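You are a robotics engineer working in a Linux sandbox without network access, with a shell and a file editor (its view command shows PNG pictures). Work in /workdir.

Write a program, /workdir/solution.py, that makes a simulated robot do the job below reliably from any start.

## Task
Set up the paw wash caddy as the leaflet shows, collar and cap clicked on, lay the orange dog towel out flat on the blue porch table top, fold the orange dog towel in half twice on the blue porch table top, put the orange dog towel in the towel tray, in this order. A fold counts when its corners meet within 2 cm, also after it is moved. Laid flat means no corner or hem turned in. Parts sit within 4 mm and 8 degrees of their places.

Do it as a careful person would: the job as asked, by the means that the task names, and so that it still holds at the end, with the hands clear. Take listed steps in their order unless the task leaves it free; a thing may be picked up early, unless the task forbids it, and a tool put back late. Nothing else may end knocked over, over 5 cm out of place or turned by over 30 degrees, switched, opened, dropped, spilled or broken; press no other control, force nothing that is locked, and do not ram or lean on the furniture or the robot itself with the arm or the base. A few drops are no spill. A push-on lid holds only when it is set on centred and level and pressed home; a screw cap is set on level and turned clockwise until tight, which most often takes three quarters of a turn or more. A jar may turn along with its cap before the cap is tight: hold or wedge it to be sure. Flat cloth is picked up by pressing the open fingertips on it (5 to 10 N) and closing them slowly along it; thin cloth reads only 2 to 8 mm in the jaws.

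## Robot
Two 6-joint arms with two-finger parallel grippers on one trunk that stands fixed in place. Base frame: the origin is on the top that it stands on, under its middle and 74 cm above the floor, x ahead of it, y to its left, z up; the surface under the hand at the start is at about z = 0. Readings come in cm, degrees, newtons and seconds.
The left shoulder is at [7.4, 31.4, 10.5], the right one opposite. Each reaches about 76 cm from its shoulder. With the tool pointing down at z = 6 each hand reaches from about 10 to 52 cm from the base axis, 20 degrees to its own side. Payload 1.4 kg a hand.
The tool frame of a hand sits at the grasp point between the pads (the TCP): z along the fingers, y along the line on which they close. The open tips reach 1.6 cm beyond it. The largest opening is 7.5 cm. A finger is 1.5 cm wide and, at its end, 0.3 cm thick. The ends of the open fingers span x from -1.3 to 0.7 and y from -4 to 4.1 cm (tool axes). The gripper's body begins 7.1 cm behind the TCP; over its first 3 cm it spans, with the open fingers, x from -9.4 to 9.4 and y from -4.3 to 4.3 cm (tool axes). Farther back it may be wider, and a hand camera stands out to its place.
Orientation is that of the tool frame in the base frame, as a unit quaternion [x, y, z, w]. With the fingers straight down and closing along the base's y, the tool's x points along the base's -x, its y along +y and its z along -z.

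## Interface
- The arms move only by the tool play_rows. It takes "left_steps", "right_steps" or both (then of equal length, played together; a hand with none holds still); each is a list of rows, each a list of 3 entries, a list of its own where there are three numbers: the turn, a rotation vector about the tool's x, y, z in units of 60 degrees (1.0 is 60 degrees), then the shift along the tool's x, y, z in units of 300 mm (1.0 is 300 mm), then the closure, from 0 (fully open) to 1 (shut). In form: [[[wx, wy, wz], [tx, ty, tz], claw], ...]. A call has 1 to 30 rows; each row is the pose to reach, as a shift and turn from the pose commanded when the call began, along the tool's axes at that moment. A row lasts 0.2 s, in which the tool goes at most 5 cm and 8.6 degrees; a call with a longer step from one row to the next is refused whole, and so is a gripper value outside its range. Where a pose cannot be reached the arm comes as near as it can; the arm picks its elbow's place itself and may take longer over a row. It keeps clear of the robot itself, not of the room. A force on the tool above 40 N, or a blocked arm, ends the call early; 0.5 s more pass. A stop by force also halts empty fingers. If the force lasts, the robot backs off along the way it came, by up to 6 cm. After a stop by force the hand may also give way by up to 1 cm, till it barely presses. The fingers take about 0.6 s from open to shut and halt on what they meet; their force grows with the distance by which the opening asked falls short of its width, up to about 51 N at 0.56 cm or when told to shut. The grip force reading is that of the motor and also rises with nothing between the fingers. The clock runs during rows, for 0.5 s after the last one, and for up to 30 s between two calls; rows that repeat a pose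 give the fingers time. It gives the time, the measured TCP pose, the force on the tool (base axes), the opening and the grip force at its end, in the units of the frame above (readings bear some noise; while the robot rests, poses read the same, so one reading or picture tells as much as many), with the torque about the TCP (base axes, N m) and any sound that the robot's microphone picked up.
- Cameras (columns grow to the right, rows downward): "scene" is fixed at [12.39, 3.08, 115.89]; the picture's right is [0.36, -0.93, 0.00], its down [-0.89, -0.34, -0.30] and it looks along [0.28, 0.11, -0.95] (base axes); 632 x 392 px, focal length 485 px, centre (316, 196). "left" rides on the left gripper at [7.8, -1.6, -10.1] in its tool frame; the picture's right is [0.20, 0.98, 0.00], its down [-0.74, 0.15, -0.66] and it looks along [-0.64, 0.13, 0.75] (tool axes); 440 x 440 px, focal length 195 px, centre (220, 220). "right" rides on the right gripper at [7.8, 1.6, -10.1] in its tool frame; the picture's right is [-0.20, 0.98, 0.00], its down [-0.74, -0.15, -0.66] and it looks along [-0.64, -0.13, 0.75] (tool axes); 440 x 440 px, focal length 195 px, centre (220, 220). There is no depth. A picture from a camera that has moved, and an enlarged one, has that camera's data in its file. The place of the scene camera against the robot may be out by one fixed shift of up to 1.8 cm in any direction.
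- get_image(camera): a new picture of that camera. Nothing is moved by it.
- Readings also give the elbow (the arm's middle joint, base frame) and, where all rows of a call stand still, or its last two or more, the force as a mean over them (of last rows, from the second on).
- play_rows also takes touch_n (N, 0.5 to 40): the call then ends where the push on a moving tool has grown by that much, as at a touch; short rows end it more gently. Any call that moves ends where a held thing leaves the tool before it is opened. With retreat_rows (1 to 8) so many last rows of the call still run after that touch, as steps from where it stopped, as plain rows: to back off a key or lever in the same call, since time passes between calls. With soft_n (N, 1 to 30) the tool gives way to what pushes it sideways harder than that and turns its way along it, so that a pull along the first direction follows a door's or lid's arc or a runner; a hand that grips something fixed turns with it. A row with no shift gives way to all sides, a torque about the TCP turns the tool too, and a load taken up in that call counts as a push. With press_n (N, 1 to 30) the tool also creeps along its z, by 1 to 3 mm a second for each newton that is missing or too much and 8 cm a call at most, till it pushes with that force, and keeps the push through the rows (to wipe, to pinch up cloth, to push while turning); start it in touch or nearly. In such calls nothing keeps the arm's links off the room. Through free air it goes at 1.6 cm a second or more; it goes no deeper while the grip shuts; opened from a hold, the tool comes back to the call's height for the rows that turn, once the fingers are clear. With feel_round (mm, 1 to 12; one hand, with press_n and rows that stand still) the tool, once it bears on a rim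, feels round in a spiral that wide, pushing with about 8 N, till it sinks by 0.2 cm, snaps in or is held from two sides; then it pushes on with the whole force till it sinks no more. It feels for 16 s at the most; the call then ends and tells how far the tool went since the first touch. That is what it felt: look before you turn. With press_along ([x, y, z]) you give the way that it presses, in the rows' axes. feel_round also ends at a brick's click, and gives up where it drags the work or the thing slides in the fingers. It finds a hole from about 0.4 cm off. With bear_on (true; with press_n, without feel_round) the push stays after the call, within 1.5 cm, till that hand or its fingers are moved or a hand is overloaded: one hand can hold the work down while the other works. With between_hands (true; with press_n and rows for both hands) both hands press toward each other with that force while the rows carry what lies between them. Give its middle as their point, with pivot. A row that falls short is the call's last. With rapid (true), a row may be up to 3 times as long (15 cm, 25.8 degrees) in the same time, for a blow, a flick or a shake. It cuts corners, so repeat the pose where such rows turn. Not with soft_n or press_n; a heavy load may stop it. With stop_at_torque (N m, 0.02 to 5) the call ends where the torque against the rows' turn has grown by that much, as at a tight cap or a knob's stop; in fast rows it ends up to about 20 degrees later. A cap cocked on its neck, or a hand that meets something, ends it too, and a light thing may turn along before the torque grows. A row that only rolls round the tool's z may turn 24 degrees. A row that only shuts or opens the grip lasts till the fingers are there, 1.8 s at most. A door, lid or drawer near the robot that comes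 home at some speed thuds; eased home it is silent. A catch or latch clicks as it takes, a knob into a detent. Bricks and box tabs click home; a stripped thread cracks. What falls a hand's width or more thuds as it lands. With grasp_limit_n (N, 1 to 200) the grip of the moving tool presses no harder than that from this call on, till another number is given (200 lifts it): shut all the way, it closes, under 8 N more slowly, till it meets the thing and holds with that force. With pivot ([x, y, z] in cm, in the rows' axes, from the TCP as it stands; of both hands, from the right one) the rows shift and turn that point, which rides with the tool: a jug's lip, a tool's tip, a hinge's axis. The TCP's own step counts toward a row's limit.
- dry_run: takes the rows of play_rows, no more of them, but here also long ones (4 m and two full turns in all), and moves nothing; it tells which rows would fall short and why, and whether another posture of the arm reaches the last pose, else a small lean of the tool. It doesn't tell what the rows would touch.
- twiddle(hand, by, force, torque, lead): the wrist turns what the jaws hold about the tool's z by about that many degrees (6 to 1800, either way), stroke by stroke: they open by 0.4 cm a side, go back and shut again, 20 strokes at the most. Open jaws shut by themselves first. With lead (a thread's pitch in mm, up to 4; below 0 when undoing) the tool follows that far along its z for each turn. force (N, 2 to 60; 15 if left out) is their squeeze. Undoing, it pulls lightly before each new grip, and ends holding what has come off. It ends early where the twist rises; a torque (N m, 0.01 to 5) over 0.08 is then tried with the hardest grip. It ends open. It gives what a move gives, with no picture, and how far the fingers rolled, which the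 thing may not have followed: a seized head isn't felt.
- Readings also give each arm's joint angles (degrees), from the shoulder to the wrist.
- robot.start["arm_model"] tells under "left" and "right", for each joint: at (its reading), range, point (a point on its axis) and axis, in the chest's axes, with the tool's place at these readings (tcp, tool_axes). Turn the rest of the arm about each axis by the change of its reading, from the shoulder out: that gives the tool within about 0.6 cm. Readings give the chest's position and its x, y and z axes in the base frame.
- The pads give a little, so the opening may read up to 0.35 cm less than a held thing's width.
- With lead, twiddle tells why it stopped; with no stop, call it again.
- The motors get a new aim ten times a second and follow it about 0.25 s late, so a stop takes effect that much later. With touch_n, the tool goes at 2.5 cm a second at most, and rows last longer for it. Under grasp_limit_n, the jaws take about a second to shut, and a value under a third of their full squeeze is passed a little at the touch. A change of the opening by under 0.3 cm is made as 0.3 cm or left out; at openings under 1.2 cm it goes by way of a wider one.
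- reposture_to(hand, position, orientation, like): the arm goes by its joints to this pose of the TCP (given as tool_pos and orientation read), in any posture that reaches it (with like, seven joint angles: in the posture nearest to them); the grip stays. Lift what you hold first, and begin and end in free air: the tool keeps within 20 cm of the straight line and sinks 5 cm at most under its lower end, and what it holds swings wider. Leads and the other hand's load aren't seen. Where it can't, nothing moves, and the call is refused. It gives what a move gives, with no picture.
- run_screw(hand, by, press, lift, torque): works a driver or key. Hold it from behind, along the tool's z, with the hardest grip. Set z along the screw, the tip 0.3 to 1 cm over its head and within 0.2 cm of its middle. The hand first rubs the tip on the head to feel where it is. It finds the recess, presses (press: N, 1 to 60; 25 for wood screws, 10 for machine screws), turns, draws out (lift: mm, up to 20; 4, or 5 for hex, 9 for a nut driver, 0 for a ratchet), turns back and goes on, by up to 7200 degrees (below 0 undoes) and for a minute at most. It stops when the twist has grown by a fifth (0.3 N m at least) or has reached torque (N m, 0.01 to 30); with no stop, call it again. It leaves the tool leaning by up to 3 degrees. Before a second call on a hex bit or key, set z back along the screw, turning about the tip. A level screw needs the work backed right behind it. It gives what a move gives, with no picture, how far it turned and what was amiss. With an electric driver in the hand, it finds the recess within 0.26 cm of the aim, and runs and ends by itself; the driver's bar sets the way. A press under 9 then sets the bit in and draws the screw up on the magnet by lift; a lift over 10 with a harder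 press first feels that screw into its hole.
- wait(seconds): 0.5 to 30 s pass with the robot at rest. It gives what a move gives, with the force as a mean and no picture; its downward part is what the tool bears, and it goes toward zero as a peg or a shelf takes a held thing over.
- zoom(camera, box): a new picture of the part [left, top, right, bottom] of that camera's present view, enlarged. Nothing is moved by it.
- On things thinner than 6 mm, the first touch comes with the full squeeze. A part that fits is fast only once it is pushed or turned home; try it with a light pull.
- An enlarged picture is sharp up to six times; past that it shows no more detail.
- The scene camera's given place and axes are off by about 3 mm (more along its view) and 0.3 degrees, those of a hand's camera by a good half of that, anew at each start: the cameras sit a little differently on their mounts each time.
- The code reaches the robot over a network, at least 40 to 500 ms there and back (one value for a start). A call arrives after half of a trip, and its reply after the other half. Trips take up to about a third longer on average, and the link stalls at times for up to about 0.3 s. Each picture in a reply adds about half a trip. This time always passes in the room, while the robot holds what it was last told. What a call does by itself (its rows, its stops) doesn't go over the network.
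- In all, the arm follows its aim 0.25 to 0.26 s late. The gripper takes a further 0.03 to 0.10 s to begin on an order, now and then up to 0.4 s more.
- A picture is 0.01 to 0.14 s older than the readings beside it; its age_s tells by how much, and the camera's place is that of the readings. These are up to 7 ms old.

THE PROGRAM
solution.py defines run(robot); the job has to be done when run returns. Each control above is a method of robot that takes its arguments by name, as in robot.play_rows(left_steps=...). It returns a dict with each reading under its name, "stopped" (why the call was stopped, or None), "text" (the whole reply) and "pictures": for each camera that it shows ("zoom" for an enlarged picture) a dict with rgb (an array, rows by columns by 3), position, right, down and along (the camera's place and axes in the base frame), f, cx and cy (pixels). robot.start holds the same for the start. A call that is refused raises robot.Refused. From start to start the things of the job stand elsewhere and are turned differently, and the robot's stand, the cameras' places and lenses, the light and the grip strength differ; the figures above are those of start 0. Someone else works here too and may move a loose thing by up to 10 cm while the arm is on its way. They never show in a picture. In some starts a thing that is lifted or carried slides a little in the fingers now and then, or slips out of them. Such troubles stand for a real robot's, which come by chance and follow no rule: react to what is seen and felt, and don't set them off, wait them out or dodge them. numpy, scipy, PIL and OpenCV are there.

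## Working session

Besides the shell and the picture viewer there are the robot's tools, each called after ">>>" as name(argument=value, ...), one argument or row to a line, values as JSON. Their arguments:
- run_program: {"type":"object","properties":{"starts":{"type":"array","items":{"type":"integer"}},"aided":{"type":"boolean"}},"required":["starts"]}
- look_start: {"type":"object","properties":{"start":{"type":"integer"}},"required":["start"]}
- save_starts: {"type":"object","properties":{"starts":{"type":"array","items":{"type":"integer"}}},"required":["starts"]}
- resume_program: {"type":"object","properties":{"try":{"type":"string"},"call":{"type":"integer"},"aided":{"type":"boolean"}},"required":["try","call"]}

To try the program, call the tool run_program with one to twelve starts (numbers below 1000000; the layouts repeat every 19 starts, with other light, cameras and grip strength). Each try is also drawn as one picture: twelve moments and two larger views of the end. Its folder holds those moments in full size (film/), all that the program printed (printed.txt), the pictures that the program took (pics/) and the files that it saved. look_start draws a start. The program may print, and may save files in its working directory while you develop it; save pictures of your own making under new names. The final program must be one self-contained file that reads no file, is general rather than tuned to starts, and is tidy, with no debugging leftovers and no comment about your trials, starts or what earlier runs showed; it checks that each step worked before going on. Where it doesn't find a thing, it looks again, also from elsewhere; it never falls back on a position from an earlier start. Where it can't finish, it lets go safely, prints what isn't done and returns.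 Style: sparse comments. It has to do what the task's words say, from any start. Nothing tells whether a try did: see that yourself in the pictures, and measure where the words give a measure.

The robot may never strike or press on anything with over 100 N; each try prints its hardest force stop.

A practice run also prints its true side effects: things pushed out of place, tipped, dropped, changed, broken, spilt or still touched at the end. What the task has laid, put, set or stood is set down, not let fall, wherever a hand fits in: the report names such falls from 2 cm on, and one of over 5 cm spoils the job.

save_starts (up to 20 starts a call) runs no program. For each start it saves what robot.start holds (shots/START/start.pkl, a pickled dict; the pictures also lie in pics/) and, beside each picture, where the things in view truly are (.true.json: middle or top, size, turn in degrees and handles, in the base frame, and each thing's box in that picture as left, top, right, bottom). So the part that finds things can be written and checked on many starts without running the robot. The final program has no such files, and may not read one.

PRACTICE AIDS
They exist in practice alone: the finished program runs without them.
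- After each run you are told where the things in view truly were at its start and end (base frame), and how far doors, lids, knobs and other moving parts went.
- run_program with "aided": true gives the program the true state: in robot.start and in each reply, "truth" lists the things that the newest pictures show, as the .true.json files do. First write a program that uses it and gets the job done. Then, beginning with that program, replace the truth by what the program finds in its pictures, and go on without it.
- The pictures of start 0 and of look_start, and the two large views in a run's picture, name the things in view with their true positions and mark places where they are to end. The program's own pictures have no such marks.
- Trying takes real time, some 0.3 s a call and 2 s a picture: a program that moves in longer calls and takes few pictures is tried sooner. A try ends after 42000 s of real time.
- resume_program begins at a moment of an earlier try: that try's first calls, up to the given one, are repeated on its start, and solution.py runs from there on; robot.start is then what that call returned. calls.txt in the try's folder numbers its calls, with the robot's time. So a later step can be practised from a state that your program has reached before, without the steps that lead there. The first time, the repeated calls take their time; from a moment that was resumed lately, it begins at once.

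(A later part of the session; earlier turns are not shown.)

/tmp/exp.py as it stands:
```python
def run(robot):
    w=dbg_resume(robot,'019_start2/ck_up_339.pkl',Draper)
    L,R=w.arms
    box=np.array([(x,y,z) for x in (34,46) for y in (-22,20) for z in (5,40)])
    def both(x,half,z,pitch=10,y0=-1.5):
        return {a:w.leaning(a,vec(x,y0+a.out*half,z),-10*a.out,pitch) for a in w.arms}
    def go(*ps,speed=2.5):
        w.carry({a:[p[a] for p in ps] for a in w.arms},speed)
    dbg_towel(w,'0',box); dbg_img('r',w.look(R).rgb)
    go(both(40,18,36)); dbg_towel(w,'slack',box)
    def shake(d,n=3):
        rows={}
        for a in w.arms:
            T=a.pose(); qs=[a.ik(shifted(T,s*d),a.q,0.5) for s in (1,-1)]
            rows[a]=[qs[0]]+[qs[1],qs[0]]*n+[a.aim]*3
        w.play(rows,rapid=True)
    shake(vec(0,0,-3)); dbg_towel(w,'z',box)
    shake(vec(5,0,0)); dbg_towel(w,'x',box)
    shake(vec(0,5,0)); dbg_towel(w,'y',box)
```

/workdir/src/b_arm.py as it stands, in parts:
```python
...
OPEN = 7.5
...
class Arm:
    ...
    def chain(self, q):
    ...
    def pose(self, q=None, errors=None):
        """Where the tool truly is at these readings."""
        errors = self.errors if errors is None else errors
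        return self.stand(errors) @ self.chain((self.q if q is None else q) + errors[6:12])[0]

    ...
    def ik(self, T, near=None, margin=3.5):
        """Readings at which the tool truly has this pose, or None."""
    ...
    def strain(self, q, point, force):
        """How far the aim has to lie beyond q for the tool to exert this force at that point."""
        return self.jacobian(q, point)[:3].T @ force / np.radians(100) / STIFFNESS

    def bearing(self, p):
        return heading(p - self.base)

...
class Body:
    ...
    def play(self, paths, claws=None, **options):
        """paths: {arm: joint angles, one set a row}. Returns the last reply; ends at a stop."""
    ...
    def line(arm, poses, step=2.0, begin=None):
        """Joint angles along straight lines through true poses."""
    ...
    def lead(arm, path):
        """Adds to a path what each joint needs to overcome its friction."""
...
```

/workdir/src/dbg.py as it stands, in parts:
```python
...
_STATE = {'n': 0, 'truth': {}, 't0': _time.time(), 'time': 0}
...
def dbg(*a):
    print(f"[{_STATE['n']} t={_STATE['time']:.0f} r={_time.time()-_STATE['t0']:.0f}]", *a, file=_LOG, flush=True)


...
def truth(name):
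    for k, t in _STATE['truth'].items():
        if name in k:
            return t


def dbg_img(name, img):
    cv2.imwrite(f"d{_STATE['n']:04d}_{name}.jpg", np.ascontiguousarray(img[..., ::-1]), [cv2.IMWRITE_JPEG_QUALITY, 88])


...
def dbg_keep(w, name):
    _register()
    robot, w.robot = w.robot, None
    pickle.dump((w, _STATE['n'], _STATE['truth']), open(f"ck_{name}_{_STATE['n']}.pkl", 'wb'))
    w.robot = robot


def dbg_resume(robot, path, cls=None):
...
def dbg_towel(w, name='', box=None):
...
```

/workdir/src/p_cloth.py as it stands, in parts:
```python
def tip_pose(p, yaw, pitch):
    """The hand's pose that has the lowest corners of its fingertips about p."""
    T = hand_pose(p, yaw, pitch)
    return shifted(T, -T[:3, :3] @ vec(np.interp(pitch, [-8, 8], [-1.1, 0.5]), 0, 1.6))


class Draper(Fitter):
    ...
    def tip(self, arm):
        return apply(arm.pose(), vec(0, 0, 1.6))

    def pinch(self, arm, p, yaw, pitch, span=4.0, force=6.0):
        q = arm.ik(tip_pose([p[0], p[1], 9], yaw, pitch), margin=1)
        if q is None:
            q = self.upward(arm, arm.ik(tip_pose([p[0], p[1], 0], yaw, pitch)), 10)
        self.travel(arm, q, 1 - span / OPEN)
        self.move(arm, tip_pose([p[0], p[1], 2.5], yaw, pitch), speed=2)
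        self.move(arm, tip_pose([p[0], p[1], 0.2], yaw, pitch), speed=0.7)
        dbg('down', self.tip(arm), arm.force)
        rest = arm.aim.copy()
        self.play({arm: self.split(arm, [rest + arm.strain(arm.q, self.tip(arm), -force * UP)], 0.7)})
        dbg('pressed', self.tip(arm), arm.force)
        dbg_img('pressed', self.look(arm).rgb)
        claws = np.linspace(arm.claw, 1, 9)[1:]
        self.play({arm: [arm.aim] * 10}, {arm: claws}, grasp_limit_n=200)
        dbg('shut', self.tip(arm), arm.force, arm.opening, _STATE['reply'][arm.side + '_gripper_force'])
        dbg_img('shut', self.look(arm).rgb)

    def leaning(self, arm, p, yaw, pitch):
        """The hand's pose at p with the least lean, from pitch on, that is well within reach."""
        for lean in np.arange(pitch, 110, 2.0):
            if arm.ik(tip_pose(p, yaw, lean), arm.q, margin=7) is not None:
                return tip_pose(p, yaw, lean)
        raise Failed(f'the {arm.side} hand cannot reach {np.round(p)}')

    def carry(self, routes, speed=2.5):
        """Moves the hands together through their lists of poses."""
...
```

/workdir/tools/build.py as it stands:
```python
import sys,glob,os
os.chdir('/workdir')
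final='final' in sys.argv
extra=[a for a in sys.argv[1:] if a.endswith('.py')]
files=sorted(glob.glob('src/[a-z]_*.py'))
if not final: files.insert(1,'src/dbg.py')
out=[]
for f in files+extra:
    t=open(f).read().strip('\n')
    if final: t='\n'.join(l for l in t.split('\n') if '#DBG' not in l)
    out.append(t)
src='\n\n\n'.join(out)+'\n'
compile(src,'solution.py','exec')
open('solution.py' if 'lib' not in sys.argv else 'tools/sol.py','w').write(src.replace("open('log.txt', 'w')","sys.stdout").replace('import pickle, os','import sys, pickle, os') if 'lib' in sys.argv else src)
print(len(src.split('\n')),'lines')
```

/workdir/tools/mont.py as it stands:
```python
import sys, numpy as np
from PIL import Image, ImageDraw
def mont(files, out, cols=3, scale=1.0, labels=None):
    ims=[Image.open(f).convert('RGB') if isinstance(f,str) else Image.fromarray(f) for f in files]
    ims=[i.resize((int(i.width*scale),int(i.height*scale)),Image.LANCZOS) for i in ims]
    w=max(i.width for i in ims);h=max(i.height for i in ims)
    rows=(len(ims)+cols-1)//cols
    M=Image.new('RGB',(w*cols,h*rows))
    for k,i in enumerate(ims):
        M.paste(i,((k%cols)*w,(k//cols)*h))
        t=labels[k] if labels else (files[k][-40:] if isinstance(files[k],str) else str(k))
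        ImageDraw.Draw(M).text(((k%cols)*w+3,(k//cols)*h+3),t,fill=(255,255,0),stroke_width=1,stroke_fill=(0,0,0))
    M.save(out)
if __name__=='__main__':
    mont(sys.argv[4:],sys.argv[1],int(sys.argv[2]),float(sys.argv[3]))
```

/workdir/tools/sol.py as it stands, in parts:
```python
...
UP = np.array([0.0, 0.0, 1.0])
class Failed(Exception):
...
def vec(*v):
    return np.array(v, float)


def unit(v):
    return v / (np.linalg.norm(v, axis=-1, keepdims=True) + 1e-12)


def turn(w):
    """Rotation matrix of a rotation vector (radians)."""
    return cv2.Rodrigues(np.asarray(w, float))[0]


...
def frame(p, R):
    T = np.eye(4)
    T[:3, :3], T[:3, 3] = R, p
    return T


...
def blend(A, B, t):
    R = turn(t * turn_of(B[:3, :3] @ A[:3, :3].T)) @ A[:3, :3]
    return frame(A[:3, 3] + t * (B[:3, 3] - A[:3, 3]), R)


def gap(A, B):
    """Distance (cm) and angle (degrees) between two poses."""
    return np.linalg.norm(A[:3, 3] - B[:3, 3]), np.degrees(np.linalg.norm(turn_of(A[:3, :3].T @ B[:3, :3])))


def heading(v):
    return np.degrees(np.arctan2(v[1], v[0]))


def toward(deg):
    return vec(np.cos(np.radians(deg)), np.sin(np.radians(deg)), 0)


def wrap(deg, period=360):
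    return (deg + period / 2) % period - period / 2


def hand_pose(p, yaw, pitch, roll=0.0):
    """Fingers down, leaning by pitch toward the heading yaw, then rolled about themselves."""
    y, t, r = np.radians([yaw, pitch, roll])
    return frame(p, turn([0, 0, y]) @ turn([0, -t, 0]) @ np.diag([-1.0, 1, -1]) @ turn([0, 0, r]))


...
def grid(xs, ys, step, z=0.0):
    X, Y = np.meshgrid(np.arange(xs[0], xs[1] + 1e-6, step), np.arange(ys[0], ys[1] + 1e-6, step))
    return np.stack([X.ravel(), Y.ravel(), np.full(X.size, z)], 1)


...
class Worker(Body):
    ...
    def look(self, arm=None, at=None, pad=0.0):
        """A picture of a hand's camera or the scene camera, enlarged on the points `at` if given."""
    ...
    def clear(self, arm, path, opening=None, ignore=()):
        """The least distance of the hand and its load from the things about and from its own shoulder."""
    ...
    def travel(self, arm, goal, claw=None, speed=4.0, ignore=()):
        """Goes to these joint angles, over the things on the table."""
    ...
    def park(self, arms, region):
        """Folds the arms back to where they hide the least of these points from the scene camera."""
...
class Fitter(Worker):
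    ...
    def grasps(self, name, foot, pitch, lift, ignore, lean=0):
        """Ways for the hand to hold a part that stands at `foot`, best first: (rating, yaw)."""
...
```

View /workdir/v/a.png

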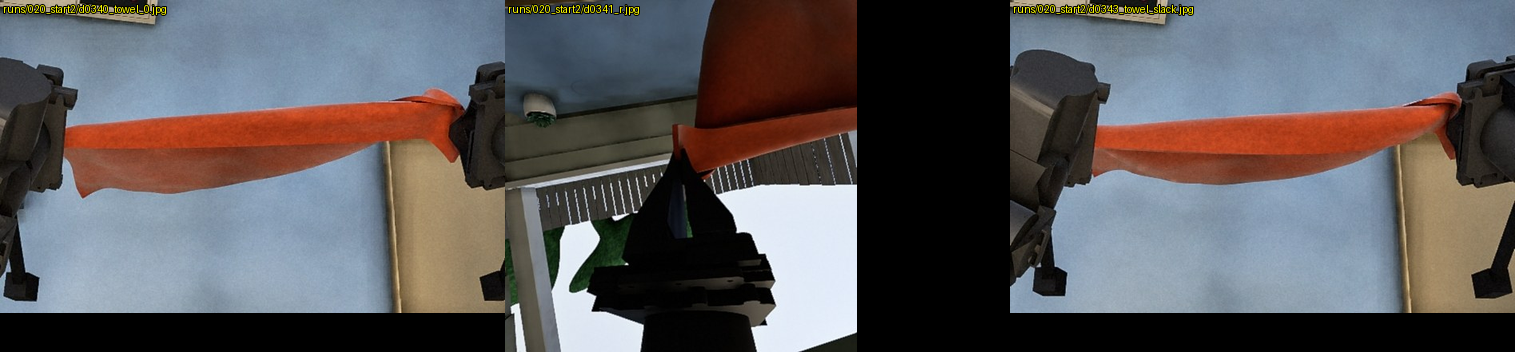

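```bash
cd /workdir && sed -i "s/go(both(40,18,36)); dbg_towel(w,'slack',box)/go(both(40,18,36,68))/; s/dbg_towel(w,'0',box); dbg_img('r',w.look(R).rgb)//" /tmp/exp.py && python3 tools/build.py /tmp/exp.py
```

```text
1588 lines
```

>>> resume_program(
  try="019_start2",
  call=339,
  aided=true,
)

```text
start 2: the program ran to its end; ended at 506 s after 7 calls; force stops 0; side effects: pw towel is still touched; picture: runs/021_start2/film.png
truly, at the start (base frame, cm): paw washer middle [25.9, 12.1, 4.1], turned 2.0 degrees; paw soap middle [31.5, 32.7, 5.0], turned 131.0 degrees; paw balm stick middle [37.3, 16.5, 3.8], turned 30.0 degrees; mud brush middle [45.9, 17.1, 3.5], turned 145.0 degrees; bristle liner middle [24.3, 31.6, 4.5], turned 85.0 degrees; splash collar middle [53.5, 45.2, 1.4], turned 125.0 degrees; balm cap middle [40.5, 58.3, 1.1], turned -74.0 degrees; orange dog towel middle [39.3, -4.0, 2.3], its own corners [[42.2, -6.6, 0.4], [51.3, -1.4, 0.3], [44.8, -5.9, 2.0], [25.8, -17.2, 1.2]], 27% lying open; blue porch table top top [57.5, 0.0, 0.0], turned -180.0 degrees; tray top [40.0, -35.0, 0.4], turned -90.0 degrees; towel tray middle [40.0, -35.0, 1.5], turned -90.0 degrees; paw wash caddy middle [50.0, 29.5, 1.5], turned -90.0 degrees
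truly, at the end (base frame, cm): paw washer middle [53.1, 32.8, 4.6], turned 42.0 degrees; paw soap middle [54.1, 25.2, 5.5], turned 119.0 degrees; mud brush middle [45.4, 33.0, 4.0], turned 167.0 degrees; bristle liner middle [53.0, 32.8, 5.4], turned 48.0 degrees; splash collar middle [53.1, 32.8, 8.9], turned 110.0 degrees; orange dog towel middle [40.8, -2.9, 27.3], its own corners [[38.2, 16.2, 34.9], [38.0, 12.8, 12.1], [40.2, -8.3, 23.0], [37.4, -20.0, 34.1]], 16% lying open; blue porch table top top [57.5, 0.0, 0.0], turned -180.0 degrees; tray top [40.0, -35.0, 0.4], turned -90.0 degrees; towel tray middle [40.0, -35.0, 1.5], turned -90.0 degrees; paw wash caddy middle [50.0, 29.5, 1.5], turned -90.0 degrees
```

```bash
cd /workdir && R=$(ls -d runs/* | tail -1); grep -v travel $R/log.txt | sed 's/  */ /g' | cut -c1-220; python3 tools/mont.py v/a.png 3 0.8 $R/d*.jpg
```

```text
[342 t=500 r=13] towel z [[38.0, 16.4, 34.2], [41.8, 14.1, 10.9], [39.3, -7.3, 23.0], [37.1, -19.8, 33.4]] open 0.18 top 38.6 sides [36.22 23.72 24.71 16.41]
[344 t=503 r=22] towel x [[38.7, 16.0, 35.3], [34.3, 12.8, 13.0], [38.9, -6.9, 24.8], [37.4, -20.2, 34.6]] open 0.15 top 39.9 sides [36.23 22.95 23.42 16.59]
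[346 t=506 r=31] towel y [[38.2, 16.2, 34.9], [40.8, 13.9, 11.5], [40.8, -8.3, 22.9], [37.4, -20.0, 34.1]] open 0.2 top 39.3 sides [36.22 23.66 24.96 16.55]
```

```bash
cd /workdir && python3 - <<'E'
s=open('src/p_cloth.py').read()
s=s.replace('''        claws = np.linspace(arm.claw, 1, 9)[1:]
        self.play({arm: [arm.aim] * 10}, {arm: claws}, grasp_limit_n=200)''','''        self.play({arm: [arm.aim] * 5}, {arm: np.linspace(arm.claw, 1, 5)[1:]}, grasp_limit_n=200)''')
s=s.replace("        dbg('down', self.tip(arm), arm.force)\n","").replace("        dbg_img('pressed', self.look(arm).rgb)\n","")
s=s.replace("dbg_img('shut', self.look(arm).rgb)","dbg_img('shut', self.look(arm, self.tip(arm), 6).rgb)")
s=s.replace("def leaning(self, arm, p, yaw, pitch):","def leaning(self, arm, p, yaw, pitch, roll=0.0):").replace('''            if arm.ik(tip_pose(p, yaw, lean), arm.q, margin=7) is not None:
                return tip_pose(p, yaw, lean)''','''            T = tip_pose(p, yaw, lean) @ frame(np.zeros(3), turn([0, 0, np.radians(roll)]))
            if arm.ik(T, margin=7) is not None:
                return T''')
open('src/p_cloth.py','w').write(s)
E
cat > /tmp/exp.py <<'E'
def run(robot):
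    w=dbg_resume(robot,'019_start2/ck_flat_347.pkl',Draper)
    L,R=w.arms
    box=np.array([(x,y,z) for x in (30,46) for y in (-22,20) for z in (5,40)])
    o=vec(.4,.4,0)
    w.pinch(L,vec(23.3+1.6,18.2-2.2,0)+o,0,5,3.5)
    w.pinch(R,vec(22.2+1.8,-21.6+2.2,0)+o,0,5,3.5)
    def both(x,half,z,pitch=10,roll=0,y0=-1.5):
        return {a:w.leaning(a,vec(x,y0+a.out*half,z),0,pitch,roll*a.out) for a in w.arms}
    def go(*ps,speed=3):
        w.carry({a:[p[a] for p in ps] for a in w.arms},speed)
        dbg('at',w.tip(L),w.tip(R),L.opening,R.opening,L.force,R.force)
    go(both(27,17.5,10),both(32,17.5,22),both(38,17.5,34))
    dbg_towel(w,'up',box); dbg_keep(w,'up')
    go(both(38,17.5,34,10,60)); dbg_towel(w,'roll+',box)
    go(both(38,17.5,34,10,0),both(38,17.5,34,10,-80)); dbg_towel(w,'roll-',box)
E
python3 tools/build.py /tmp/exp.py
cat > tools/show.sh <<'E'
#!/bin/bash
# usage: show.sh cols scale [glob] [run]
cd /workdir; R=${4:-$(ls -d runs/* | tail -1)}; echo $R; grep -v -E "travel|sight " $R/log.txt | sed 's/  */ /g; s/\[ /[/g; s/ \]/]/g' | cut -c1-200; python3 tools/mont.py v/a.png $1 $2 $R/d*${3}*.jpg
E
chmod +x tools/show.sh
```

```text
1583 lines
```

>>> resume_program(
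  try="019_start2",
  call=347,
  aided=true,
)

```text
start 2: the program ran to its end; ended at 551 s after 19 calls; force stops 0; side effects: pw towel is still touched; picture: runs/022_start2/film.png
truly, at the start (base frame, cm): paw washer middle [25.9, 12.1, 4.1], turned 2.0 degrees; paw soap middle [31.5, 32.7, 5.0], turned 131.0 degrees; paw balm stick middle [37.3, 16.5, 3.8], turned 30.0 degrees; mud brush middle [45.9, 17.1, 3.5], turned 145.0 degrees; bristle liner middle [24.3, 31.6, 4.5], turned 85.0 degrees; splash collar middle [53.5, 45.2, 1.4], turned 125.0 degrees; balm cap middle [40.5, 58.3, 1.1], turned -74.0 degrees; orange dog towel middle [39.3, -4.0, 2.3], its own corners [[42.2, -6.6, 0.4], [51.3, -1.4, 0.3], [44.8, -5.9, 2.0], [25.8, -17.2, 1.2]], 27% lying open; blue porch table top top [57.5, 0.0, 0.0], turned -180.0 degrees; tray top [40.0, -35.0, 0.4], turned -90.0 degrees; towel tray middle [40.0, -35.0, 1.5], turned -90.0 degrees; paw wash caddy middle [50.0, 29.5, 1.5], turned -90.0 degrees
truly, at the end (base frame, cm): paw washer middle [53.1, 32.8, 4.6], turned 42.0 degrees; paw soap middle [54.1, 25.2, 5.5], turned 119.0 degrees; mud brush middle [45.4, 33.0, 4.0], turned 167.0 degrees; bristle liner middle [53.0, 32.8, 5.4], turned 48.0 degrees; splash collar middle [53.1, 32.8, 8.9], turned 110.0 degrees; orange dog towel middle [38.8, -1.0, 24.5], its own corners [[37.0, 13.2, 34.1], [38.0, 18.7, 11.7], [39.5, -22.3, 12.9], [36.5, -15.9, 34.6]], 12% lying open; blue porch table top top [57.5, 0.0, 0.0], turned -180.0 degrees; tray top [40.0, -35.0, 0.4], turned -90.0 degrees; towel tray middle [40.0, -35.0, 1.5], turned -90.0 degrees; paw wash caddy middle [50.0, 29.5, 1.5], turned -90.0 degrees
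```

```bash
cd /workdir && tools/show.sh 3 0.8
```

```text
runs/022_start2
[351 t=516 r=34] pressed [25.15 16.65 0.28] [0.9 0.6 10.]
[352 t=519 r=40] shut [25.24 16.43 0.26] [0.1 0.6 12.2] 0.37 54.9
[357 t=526 r=62] pressed [24.36 -19.11 0.23] [0.7 -1. 9.8]
[358 t=532 r=82] shut [24.44 -18.55 0.2] [0.5 0.3 12.7] 0.87 7.3
[360 t=537 r=96] at [38.09 15.93 34.06] [38.1 -18.78 34.12] 0.34 0.28 [-0.3 1.6 -2.7] [-1.7 -1.3 -2.3]
[361 t=537 r=97] towel up [[36.8, 15.7, 32.6], [41.9, 19.7, 15.5], [42.5, -21.3, 14.2], [34.9, -19.5, 33.4]] open 0.2 top 36.7 sides [35.26 18.29 41.02 20.73]
[362 t=541 r=108] at [38.1 15.64 34.42] [38.26 -18.51 34.11] 0.34 0.25 [2.1 -1.9 2.4] [1.9 2.1 2.1]
[363 t=541 r=109] towel roll+ [[37.4, 16.5, 33.6], [40.5, 17.4, 13.4], [43.1, -23.1, 14.9], [36.2, -21.0, 33.8]] open 0.18 top 35.8 sides [37.52 20.46 40.61 20.23]
[365 t=551 r=137] at [37.74 15.37 34.47] [37.95 -18.3 34.17] 0.31 0.25 [0.5 -2.1 2.1] [0.8 3.4 1.4]
[366 t=551 r=139] towel roll- [[36.9, 13.2, 34.1], [37.6, 18.7, 11.7], [39.3, -22.3, 12.9], [36.5, -15.9, 34.6]] open 0.12 top 35.3 sides [29.11 23.08 41.05 22.8]
```

View /workdir/v/a.png

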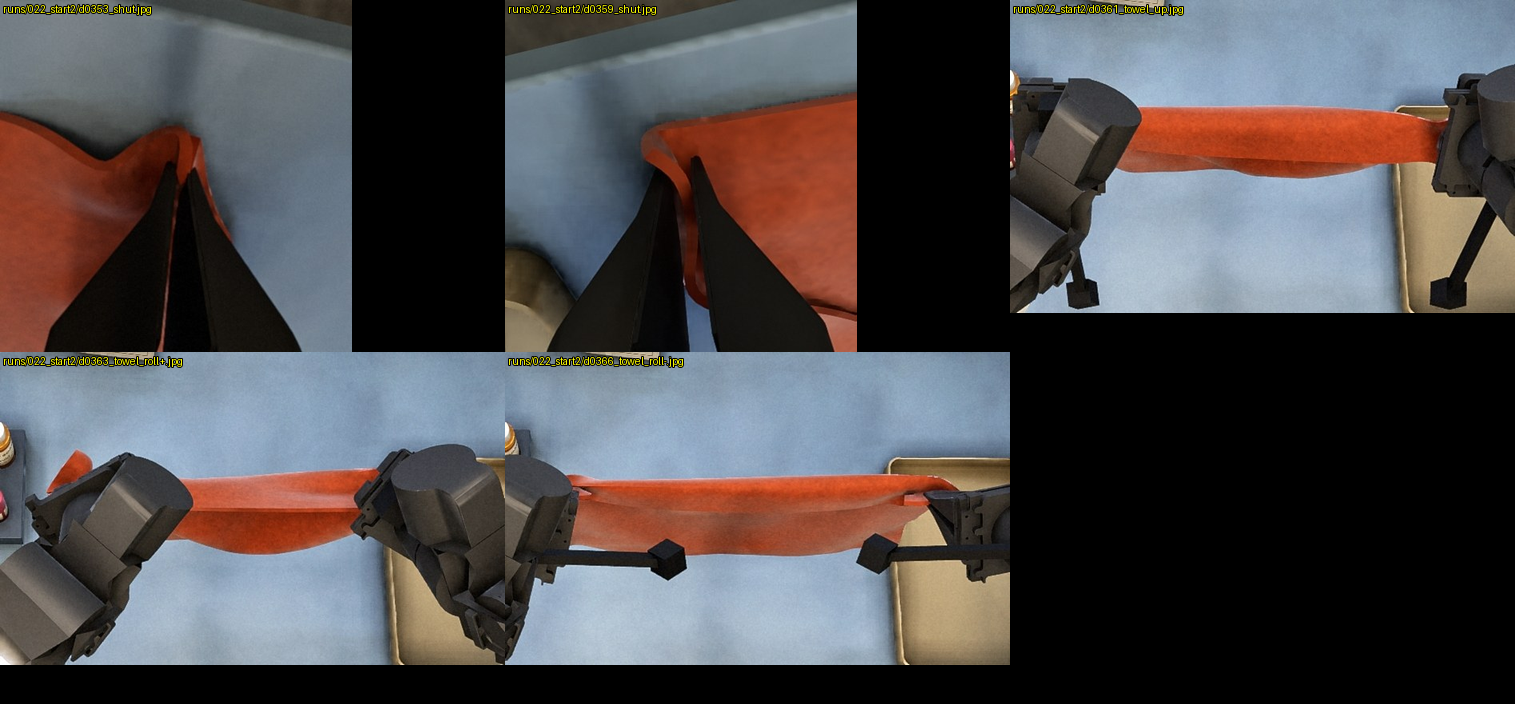

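```bash
cd /workdir
cat > src/p_cloth.py <<'E'
TIP = vec(-0.3, 0, 1.6)


def tip_pose(p, R):
    """The hand's pose, turned by R, that has the lowest corners of its fingertips about p."""
    return frame(p - R @ (TIP + [np.clip(-6 * R[2, 0], -0.8, 0.8), 0, 0]), R)


def about(axis, deg):
    return turn(unit(axis) * np.radians(deg))


class Draper(Fitter):
    """Moves that handle cloth."""

    def tip(self, arm):
        T = arm.pose()
        return T[:3, 3] - tip_pose(np.zeros(3), T[:3, :3])[:3, 3]

    def leaning(self, arm, p, R, near=None):
        """The pose with the tips at p that leans out from the turn R no more than its reach needs."""
        axis = np.cross(toward(arm.bearing(p)), UP)
        for lean in range(0, 100, 2):
            T = tip_pose(p, about(axis, lean) @ R)
            if arm.ik(T, near, margin=6) is not None:
                return T
        raise Failed(f'the {arm.side} hand cannot reach {np.round(p)}')

    def stances(self, arm, p, across, slack=20):
        """Turns of the hand for a pinch at p whose jaws close along `across`, best first: (rating, R)."""
        out = []
        for off in range(-slack, slack + 1, 10):
            for yaw in heading(across) + off + vec(90, -90):
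                for pitch in (0, 8, -8, 16, -16, 24, 32, 38) if abs(wrap(yaw - arm.bearing(p))) < 115 else ():
                    R = hand_pose(p, yaw, pitch)[:3, :3]
                    q = arm.ik(tip_pose(p * [1, 1, 0], R), margin=8)
                    high = None if q is None else arm.ik(tip_pose(vec(p[0], p[1], 4), R), q, margin=4)
                    if high is not None:
                        room = self.clear(arm, [q], 4.0, ['towel'])
                        out.append((min(room, 1.5) - 3 * max(0, 0.5 - room) - 0.02 * abs(off) - 0.008 * abs(pitch)
                                    - 0.002 * abs(q[5]), R))
        return sorted(out, key=lambda o: -o[0])

    def pinch(self, grasps, span=3.5, force=5.0, top=0.3):
        """grasps: {arm: (point, turn)}. Presses the open tips on the cloth and shuts them."""
        for arm, (p, R) in grasps.items():
            self.travel(arm, arm.ik(self.leaning(arm, vec(p[0], p[1], 9), R)), 1 - span / OPEN)
        for z, speed in ((top + 2.2, 2.0), (top - 0.1, 0.7)):
            self.carry({arm: [tip_pose(vec(p[0], p[1], z), R)] for arm, (p, R) in grasps.items()}, speed)
        self.play({arm: [arm.aim + t * arm.strain(arm.q, self.tip(arm), -force * UP) for t in (0.3, 0.6, 1)] for arm in grasps})
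        dbg('pressed', *[np.r_[self.tip(a) - grasps[a][0], a.force[2]] for a in grasps])  #DBG
        self.play({arm: [arm.aim] * 5 for arm in grasps}, {arm: np.linspace(arm.claw, 1, 5)[1:] for arm in grasps}, grasp_limit_n=200)
        dbg('shut', *[np.r_[self.tip(a) - grasps[a][0], a.opening, _STATE['reply'][a.side + '_gripper_force']] for a in grasps])  #DBG
        self.play({arm: [arm.q + t * (arm.aim - arm.q) for t in (0.5, 0, 0, 0)] for arm in grasps})
        dbg('eased', *[np.r_[self.tip(a) - grasps[a][0], a.opening, _STATE['reply'][a.side + '_gripper_force']] for a in grasps])  #DBG
        for arm in grasps:  #DBG
            dbg_img('shut', self.look(arm, self.tip(arm), 7).rgb)  #DBG

    def carry(self, routes, speed=2.5):
        """Moves the hands together through their lists of poses."""
        paths, last = {arm: [] for arm in routes}, {arm: arm.q for arm in routes}
        for goals in zip(*routes.values()):
            legs = {arm: (arm.pose(last[arm]), T) for arm, T in zip(routes, goals)}
            n = int(max(max(far / speed, angle / 5) for far, angle in (gap(*leg) for leg in legs.values()))) + 1
            for arm, leg in legs.items():
                for t in np.arange(1, n + 1) / n:
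                    last[arm] = self.line(arm, [blend(*leg, t)], 99, last[arm])[-1]
                    paths[arm].append(last[arm])
        aims = {arm: [arm.aim] + self.lead(arm, path) for arm, path in paths.items()}
        rows = {arm: [] for arm in routes}
        for k in range(1, len(aims[arm])):
            n = int(max(max(far / 4.8, angle / 8) for far, angle in
                        (gap(arm.chain(q[k - 1])[0], arm.chain(q[k])[0]) for arm, q in aims.items()))) + 1
            for arm, q in aims.items():
                rows[arm] += [q[k - 1] + (q[k] - q[k - 1]) * t / n for t in range(1, n + 1)]
        return self.play(rows)

    def lead_through(self, routes, turns, speed=2.5):
        """routes: {arm: points for the tips}; turns: {arm: how the hand is turned, if it can be}."""
        return self.carry({arm: [self.leaning(arm, p, turns[arm]) for p in points] for arm, points in routes.items()}, speed)

    def let_go(self, ways, span=2.5):
        """Opens the hands and draws them off, each first by its shift in `ways`."""
        self.play({arm: [arm.aim] * 2 for arm in ways}, {arm: 1 - span / OPEN for arm in ways})
        self.lead_through({arm: [self.tip(arm) + d, self.tip(arm) + d + 7 * UP] for arm, d in ways.items()},
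                          {arm: arm.pose()[:3, :3] for arm in ways}, 1.5)
E
cat > /tmp/exp.py <<'E'
def corners():
    return np.array(truth('dog towel')['own_corners'])*[1,1,0]+[.35,.4,0]
def run(robot):
    w=dbg_resume(robot,'022_start2/ck_up_361.pkl',Draper)
    L,R=w.arms
    AREA=grid((22,58),(-26,22),6,2.0)
    turns={a:hand_pose(np.zeros(3),0,5)[:3,:3] for a in w.arms}
    w.lead_through({a:[vec(x,-3+a.out*18,z) for x,z in ((54,30),(53,22),(41,11),(31,3),(25,1))] for a in w.arms},turns,3)
    w.let_go({a:UP*1 for a in w.arms},3.5)
    w.posts['towel']=(40,0,1,1)
    w.park(w.arms,AREA); dbg_towel(w,'flat'); dbg_keep(w,'flat')
    c=corners()
    far={L:c[1],R:c[2]}; near={L:c[0],R:c[3]}
    u=unit(c[1]+c[2]-c[0]-c[3]); v=np.cross(UP,u)
    g={}
    for a in w.arms:
        p=far[a]-1.2*u-a.out*2.5*v
        s=w.stances(a,p,u); dbg(a.side,s[0][0],s[0][1][:,2],s[0][1][:,0]); g[a]=(p,s[0][1])
    w.pinch(g)
    dbg_keep(w,'far')
    routes={}
    for a in w.arms:
        p=g[a][0]; e=near[a]+1.5*u-a.out*2.5*v
        routes[a]=[p+(e-p)*t+z*UP for t,z in ((0.04,3),(0.2,8),(0.5,10.5),(0.8,7),(0.97,3),(1,1.3))]
    w.lead_through(routes,{a:g[a][1] for a in w.arms},2)
    dbg('at',*[w.tip(a)-routes[a][-1] for a in w.arms]); dbg_towel(w,'over')
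    for a in w.arms: dbg_img('placed',w.look(a,w.tip(a),8).rgb)
    dbg_keep(w,'over')
    w.let_go({a:-1.5*u+1.0*UP for a in w.arms})
    w.park(w.arms,AREA); dbg_towel(w,'half'); dbg_keep(w,'half')
E
python3 tools/build.py /tmp/exp.py
```

```text
1630 lines
```

>>> resume_program(
  try="022_start2",
  call=361,
  aided=true,
)

```text
start 2: the program ran to its end; ended at 585 s after 24 calls; force stops 0; side effects: none; picture: runs/023_start2/film.png
truly, at the start (base frame, cm): paw washer middle [25.9, 12.1, 4.1], turned 2.0 degrees; paw soap middle [31.5, 32.7, 5.0], turned 131.0 degrees; paw balm stick middle [37.3, 16.5, 3.8], turned 30.0 degrees; mud brush middle [45.9, 17.1, 3.5], turned 145.0 degrees; bristle liner middle [24.3, 31.6, 4.5], turned 85.0 degrees; splash collar middle [53.5, 45.2, 1.4], turned 125.0 degrees; balm cap middle [40.5, 58.3, 1.1], turned -74.0 degrees; orange dog towel middle [39.3, -4.0, 2.3], its own corners [[42.2, -6.6, 0.4], [51.3, -1.4, 0.3], [44.8, -5.9, 2.0], [25.8, -17.2, 1.2]], 27% lying open; blue porch table top top [57.5, 0.0, 0.0], turned -180.0 degrees; tray top [40.0, -35.0, 0.4], turned -90.0 degrees; towel tray middle [40.0, -35.0, 1.5], turned -90.0 degrees; paw wash caddy middle [50.0, 29.5, 1.5], turned -90.0 degrees
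truly, at the end (base frame, cm): paw washer middle [53.1, 32.8, 4.6], turned 42.0 degrees; paw soap middle [54.1, 25.2, 5.5], turned 119.0 degrees; paw balm stick middle [46.1, 25.2, 4.3], turned 47.0 degrees; mud brush middle [45.4, 33.0, 4.0], turned 167.0 degrees; bristle liner middle [53.0, 32.8, 5.4], turned 48.0 degrees; splash collar middle [53.1, 32.8, 8.9], turned 110.0 degrees; balm cap middle [46.1, 25.2, 7.5], turned -120.0 degrees; orange dog towel middle [29.6, -2.4, 0.7], its own corners [[24.7, 18.4, 0.3], [23.5, 17.0, 2.0], [19.7, -20.9, 0.2], [22.8, -22.8, 0.3]], 51% lying open; blue porch table top top [57.5, 0.0, 0.0], turned -180.0 degrees; tray top [40.0, -35.0, 0.4], turned -90.0 degrees; towel tray middle [40.0, -35.0, 1.5], turned -90.0 degrees; paw wash caddy middle [50.0, 29.5, 1.5], turned -90.0 degrees
```

```bash
cd /workdir && tools/show.sh 4 0.75
```

```text
runs/023_start2
[367 t=550 r=91] towel flat [[22.9, 17.5, 0.3], [50.1, 18.3, 0.3], [49.9, -23.5, 0.3], [22.6, -22.5, 0.5]] open 0.99 top 1.1 sides [40. 27.21 41.8 27.32]
[367 t=550 r=91] left 1.3690857750891579 [0. 0. -1.] [0. 1. 0.]
[367 t=550 r=91] right 1.354426491602674 [0. 0. -1.] [-0. -1. 0.]
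[372 t=563 r=101] pressed [-0.17 0.02 0.31 6.3] [-0.09 -0.06 0.3 8.2]
[373 t=566 r=109] shut [-0.41 0.07 0.25 0.37 48.9] [-0.35 -0.1 0.27 0.4 55.1]
[374 t=567 r=114] eased [-0.39 0.09 0.45 0.37 48.6] [-0.34 -0.13 0.46 0.4 54.8]
[377 t=572 r=131] at [-0.43 0.33 0.18] [-0. 0.06 0.19]
[378 t=572 r=131] towel over [[23.5, 18.5, 0.3], [25.1, 16.2, 0.6], [24.1, -21.3, 2.8], [22.9, -22.9, 0.3]] open 0.47 top 2.8 sides [41.4 2.82 37.58 3.2]
[385 t=584 r=147] towel half [[24.7, 18.4, 0.3], [23.5, 17.0, 2.0], [19.7, -20.9, 0.2], [22.8, -22.8, 0.3]] open 0.51 top 2.3 sides [41.24 2.51 38.13 3.64]
```

View /workdir/v/a.png

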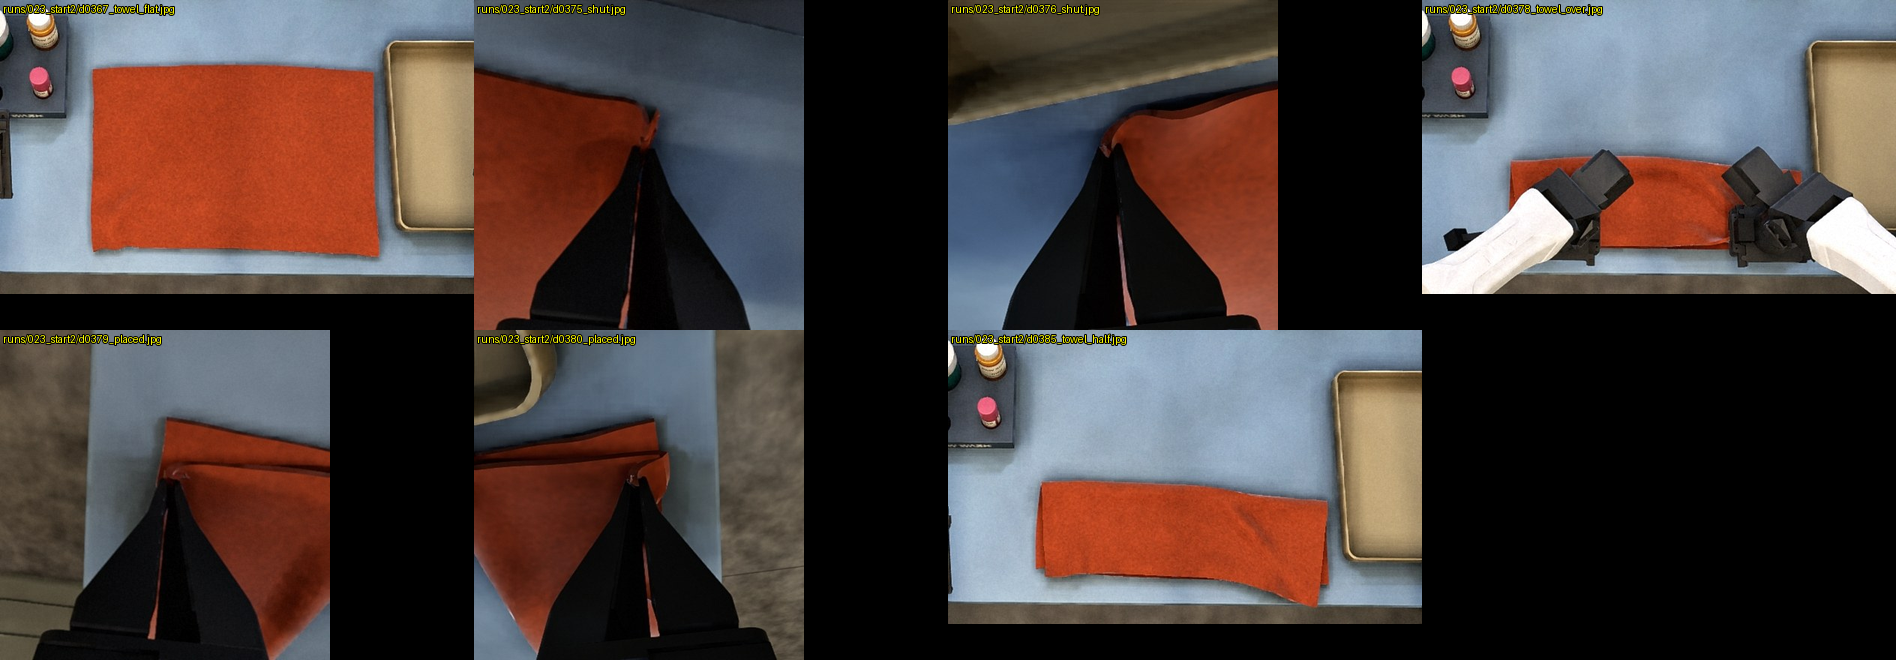

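```bash
cd /workdir
python3 - <<'E'
s=open('/workdir/src/p_cloth.py').read()
i=s.index('    def pinch'); j=s.index('    def carry')
s=s[:i]+'''    def pinch(self, grasps, span=4.0, force=5.0, top=0.3):
        """grasps: {arm: (point, turn, way)}. Presses one fingertip on the cloth at that point and sweeps the other,
        which lies that way from it, up to it."""
        def tool(arm, z, opening):
            p, R, way = grasps[arm]
            return tip_pose(vec(p[0], p[1], z) + R[:, 1] * np.sign(R[:, 1] @ way) * opening / 2, R)

        for arm, (p, R, way) in grasps.items():
            self.travel(arm, arm.ik(self.leaning(arm, vec(p[0], p[1], 9) + way * span / 2, R)), 1 - span / OPEN)
        for z, speed in ((top + 2.2, 2.0), (top - 0.1, 0.7)):
            self.carry({arm: [tool(arm, z, span)] for arm in grasps}, speed)
        push = {arm: arm.strain(arm.q, self.tip(arm), -force * UP) for arm in grasps}
        self.play({arm: [arm.aim + t * push[arm] for t in (0.3, 0.6, 1)] for arm in grasps})
        dbg('pressed', *[np.r_[self.tip(a) - grasps[a][0], a.force[2]] for a in grasps])  #DBG
        self.snap('pressed', grasps)  #DBG
        widths = np.linspace(span, 0, 5)[1:]
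        sweep = {arm: [arm.aim + arm.ik(tool(arm, top, max(w, 0.5)), arm.q, 0) - arm.ik(tool(arm, top, span), arm.q, 0) for w in widths] for arm in grasps}
        self.play({arm: sweep[arm][:2] for arm in grasps}, {arm: 1 - widths[:2] / OPEN for arm in grasps})
        self.snap('half', grasps)  #DBG
        self.play({arm: sweep[arm][2:] + sweep[arm][-1:] * 3 for arm in grasps}, {arm: 1 - widths[2:] / OPEN for arm in grasps})
        dbg('shut', *[np.r_[self.tip(a) - grasps[a][0], a.opening, _STATE['reply'][a.side + '_gripper_force']] for a in grasps])  #DBG
        self.snap('shut', grasps)  #DBG
        self.play({arm: [arm.q + t * (arm.aim - arm.q) for t in (0.5, 0, 0)] for arm in grasps})

    def snap(self, name, arms):  #DBG
        for arm in arms:  #DBG
            dbg_img(name + '_' + arm.side, self.look(arm, self.tip(arm), 4.5).rgb)  #DBG

'''+s[j:]
open('/workdir/src/p_cloth.py','w').write(s)
s=open('/workdir/src/dbg.py').read()
s+='''

def dbg_corners():
    return np.array(truth('dog towel')['own_corners']) * [1, 1, 0] + [.35, .4, 0]


AREA = np.array([(x, y, 2.0) for x in range(22, 59, 6) for y in range(-26, 23, 6)])
'''
open('/workdir/src/dbg.py','w').write(s)
E
cat > /tmp/exp.py <<'E'
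def run(robot):
    w=dbg_resume(robot,'023_start2/ck_flat_367.pkl',Draper)
    L,R=w.arms
    c=dbg_corners()
    far={L:c[1],R:c[2]}; near={L:c[0],R:c[3]}
    u=unit(c[1]+c[2]-c[0]-c[3]); v=np.cross(UP,u)
    g={}
    for a,tl in ((L,0),(R,6)):
        p=far[a]-2.4*u-a.out*2.2*v
        g[a]=(p,about(v,tl)@w.stances(a,p,u)[0][1],u)
    w.pinch(g)
    routes={}; mid=(c[0]+c[3])/2; half=np.linalg.norm(g[L][0]-g[R][0])/2
    for a in w.arms:
        p=g[a][0]; e=mid+2.4*u+a.out*(half+0.2)*v
        routes[a]=[p+(e-p)*t+z*UP for t,z in ((0.04,3),(0.2,7.5),(0.5,10),(0.8,7),(0.97,3),(1,1.2))]
    turns={a:g[a][1] for a in w.arms}
    w.lead_through({a:routes[a][:3] for a in w.arms},turns,2); w.snap('up',w.arms)
    w.lead_through({a:routes[a][3:] for a in w.arms},turns,2); w.snap('down',w.arms)
    dbg('at',*[w.tip(a)-routes[a][-1] for a in w.arms], dbg_corners().tolist())
    w.play({a:[a.aim]*2 for a in w.arms},{a:1-2/OPEN for a in w.arms}); w.snap('open',w.arms)
    w.lead_through({a:[w.tip(a)+3.5*UP] for a in w.arms},turns,1); w.snap('off',w.arms)
    w.lead_through({a:[w.tip(a)+5*UP] for a in w.arms},turns,2)
    w.park(w.arms,AREA); dbg_towel(w,'half'); dbg_keep(w,'half')
E
python3 tools/build.py /tmp/exp.py
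```

```text
1643 lines
```

>>> resume_program(
  try="023_start2",
  call=367,
  aided=true,
)

```text
start 2: the program ran to its end; ended at 595 s after 32 calls; force stops 0; side effects: none; picture: runs/024_start2/film.png
truly, at the start (base frame, cm): paw washer middle [25.9, 12.1, 4.1], turned 2.0 degrees; paw soap middle [31.5, 32.7, 5.0], turned 131.0 degrees; paw balm stick middle [37.3, 16.5, 3.8], turned 30.0 degrees; mud brush middle [45.9, 17.1, 3.5], turned 145.0 degrees; bristle liner middle [24.3, 31.6, 4.5], turned 85.0 degrees; splash collar middle [53.5, 45.2, 1.4], turned 125.0 degrees; balm cap middle [40.5, 58.3, 1.1], turned -74.0 degrees; orange dog towel middle [39.3, -4.0, 2.3], its own corners [[42.2, -6.6, 0.4], [51.3, -1.4, 0.3], [44.8, -5.9, 2.0], [25.8, -17.2, 1.2]], 27% lying open; blue porch table top top [57.5, 0.0, 0.0], turned -180.0 degrees; tray top [40.0, -35.0, 0.4], turned -90.0 degrees; towel tray middle [40.0, -35.0, 1.5], turned -90.0 degrees; paw wash caddy middle [50.0, 29.5, 1.5], turned -90.0 degrees
truly, at the end (base frame, cm): paw washer middle [53.1, 32.8, 4.6], turned 42.0 degrees; paw soap middle [54.1, 25.2, 5.5], turned 119.0 degrees; paw balm stick middle [46.1, 25.2, 4.3], turned 47.0 degrees; mud brush middle [45.4, 33.0, 4.0], turned 167.0 degrees; bristle liner middle [53.0, 32.8, 5.4], turned 48.0 degrees; splash collar middle [53.1, 32.8, 8.9], turned 110.0 degrees; balm cap middle [46.1, 25.2, 7.5], turned -120.0 degrees; orange dog towel middle [30.4, -2.0, 0.6], its own corners [[25.5, 19.3, 0.3], [23.9, 17.8, 2.2], [24.2, -22.8, 1.2], [23.6, -22.4, 0.3]], 51% lying open; blue porch table top top [57.5, 0.0, 0.0], turned -180.0 degrees; tray top [40.0, -35.0, 0.4], turned -90.0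 degrees; towel tray middle [40.0, -35.0, 1.5], turned -90.0 degrees; paw wash caddy middle [50.0, 29.5, 1.5], turned -90.0 degrees
```

```bash
cd /workdir && tools/show.sh 4 0.75; R=$(ls -d runs/* | tail -1); python3 tools/mont.py v/a.png 7 0.6 $R/d*left.jpg $R/d*right.jpg $R/d*towel*.jpg
```

```text
runs/024_start2
[372 t=563 r=34] pressed [1.92 -0.03 0.23 9.2] [1.89 0.2 0.23 8.9]
[375 t=565 r=41] reply play_rows stopped in row 2 (right hand): the held thing left the tool; the commanded pose is now the measured one {'stopped in row 2 (right hand)': 'the held thing left the tool
[378 t=567 r=49] shut [0.83 0.06 0.33 0.34 16.8] [1.12 -0.02 0.31 0.34 13.]
[387 t=574 r=71] at [-0.23 -0.12 0.07] [-0.21 0.3 -0.02] [[25.450000000000003, 19.4, 0.0], [26.150000000000002, 18.7, 0.0], [25.55, -22.900000000000002, 0.0], [23.35, -21.8, 0.0]]
[399 t=595 r=102] towel half [[25.5, 19.3, 0.3], [23.9, 17.8, 2.2], [24.2, -22.8, 1.2], [23.6, -22.4, 0.3]] open 0.51 top 2.2 sides [41.74 2.9 40.61 1.15]
```

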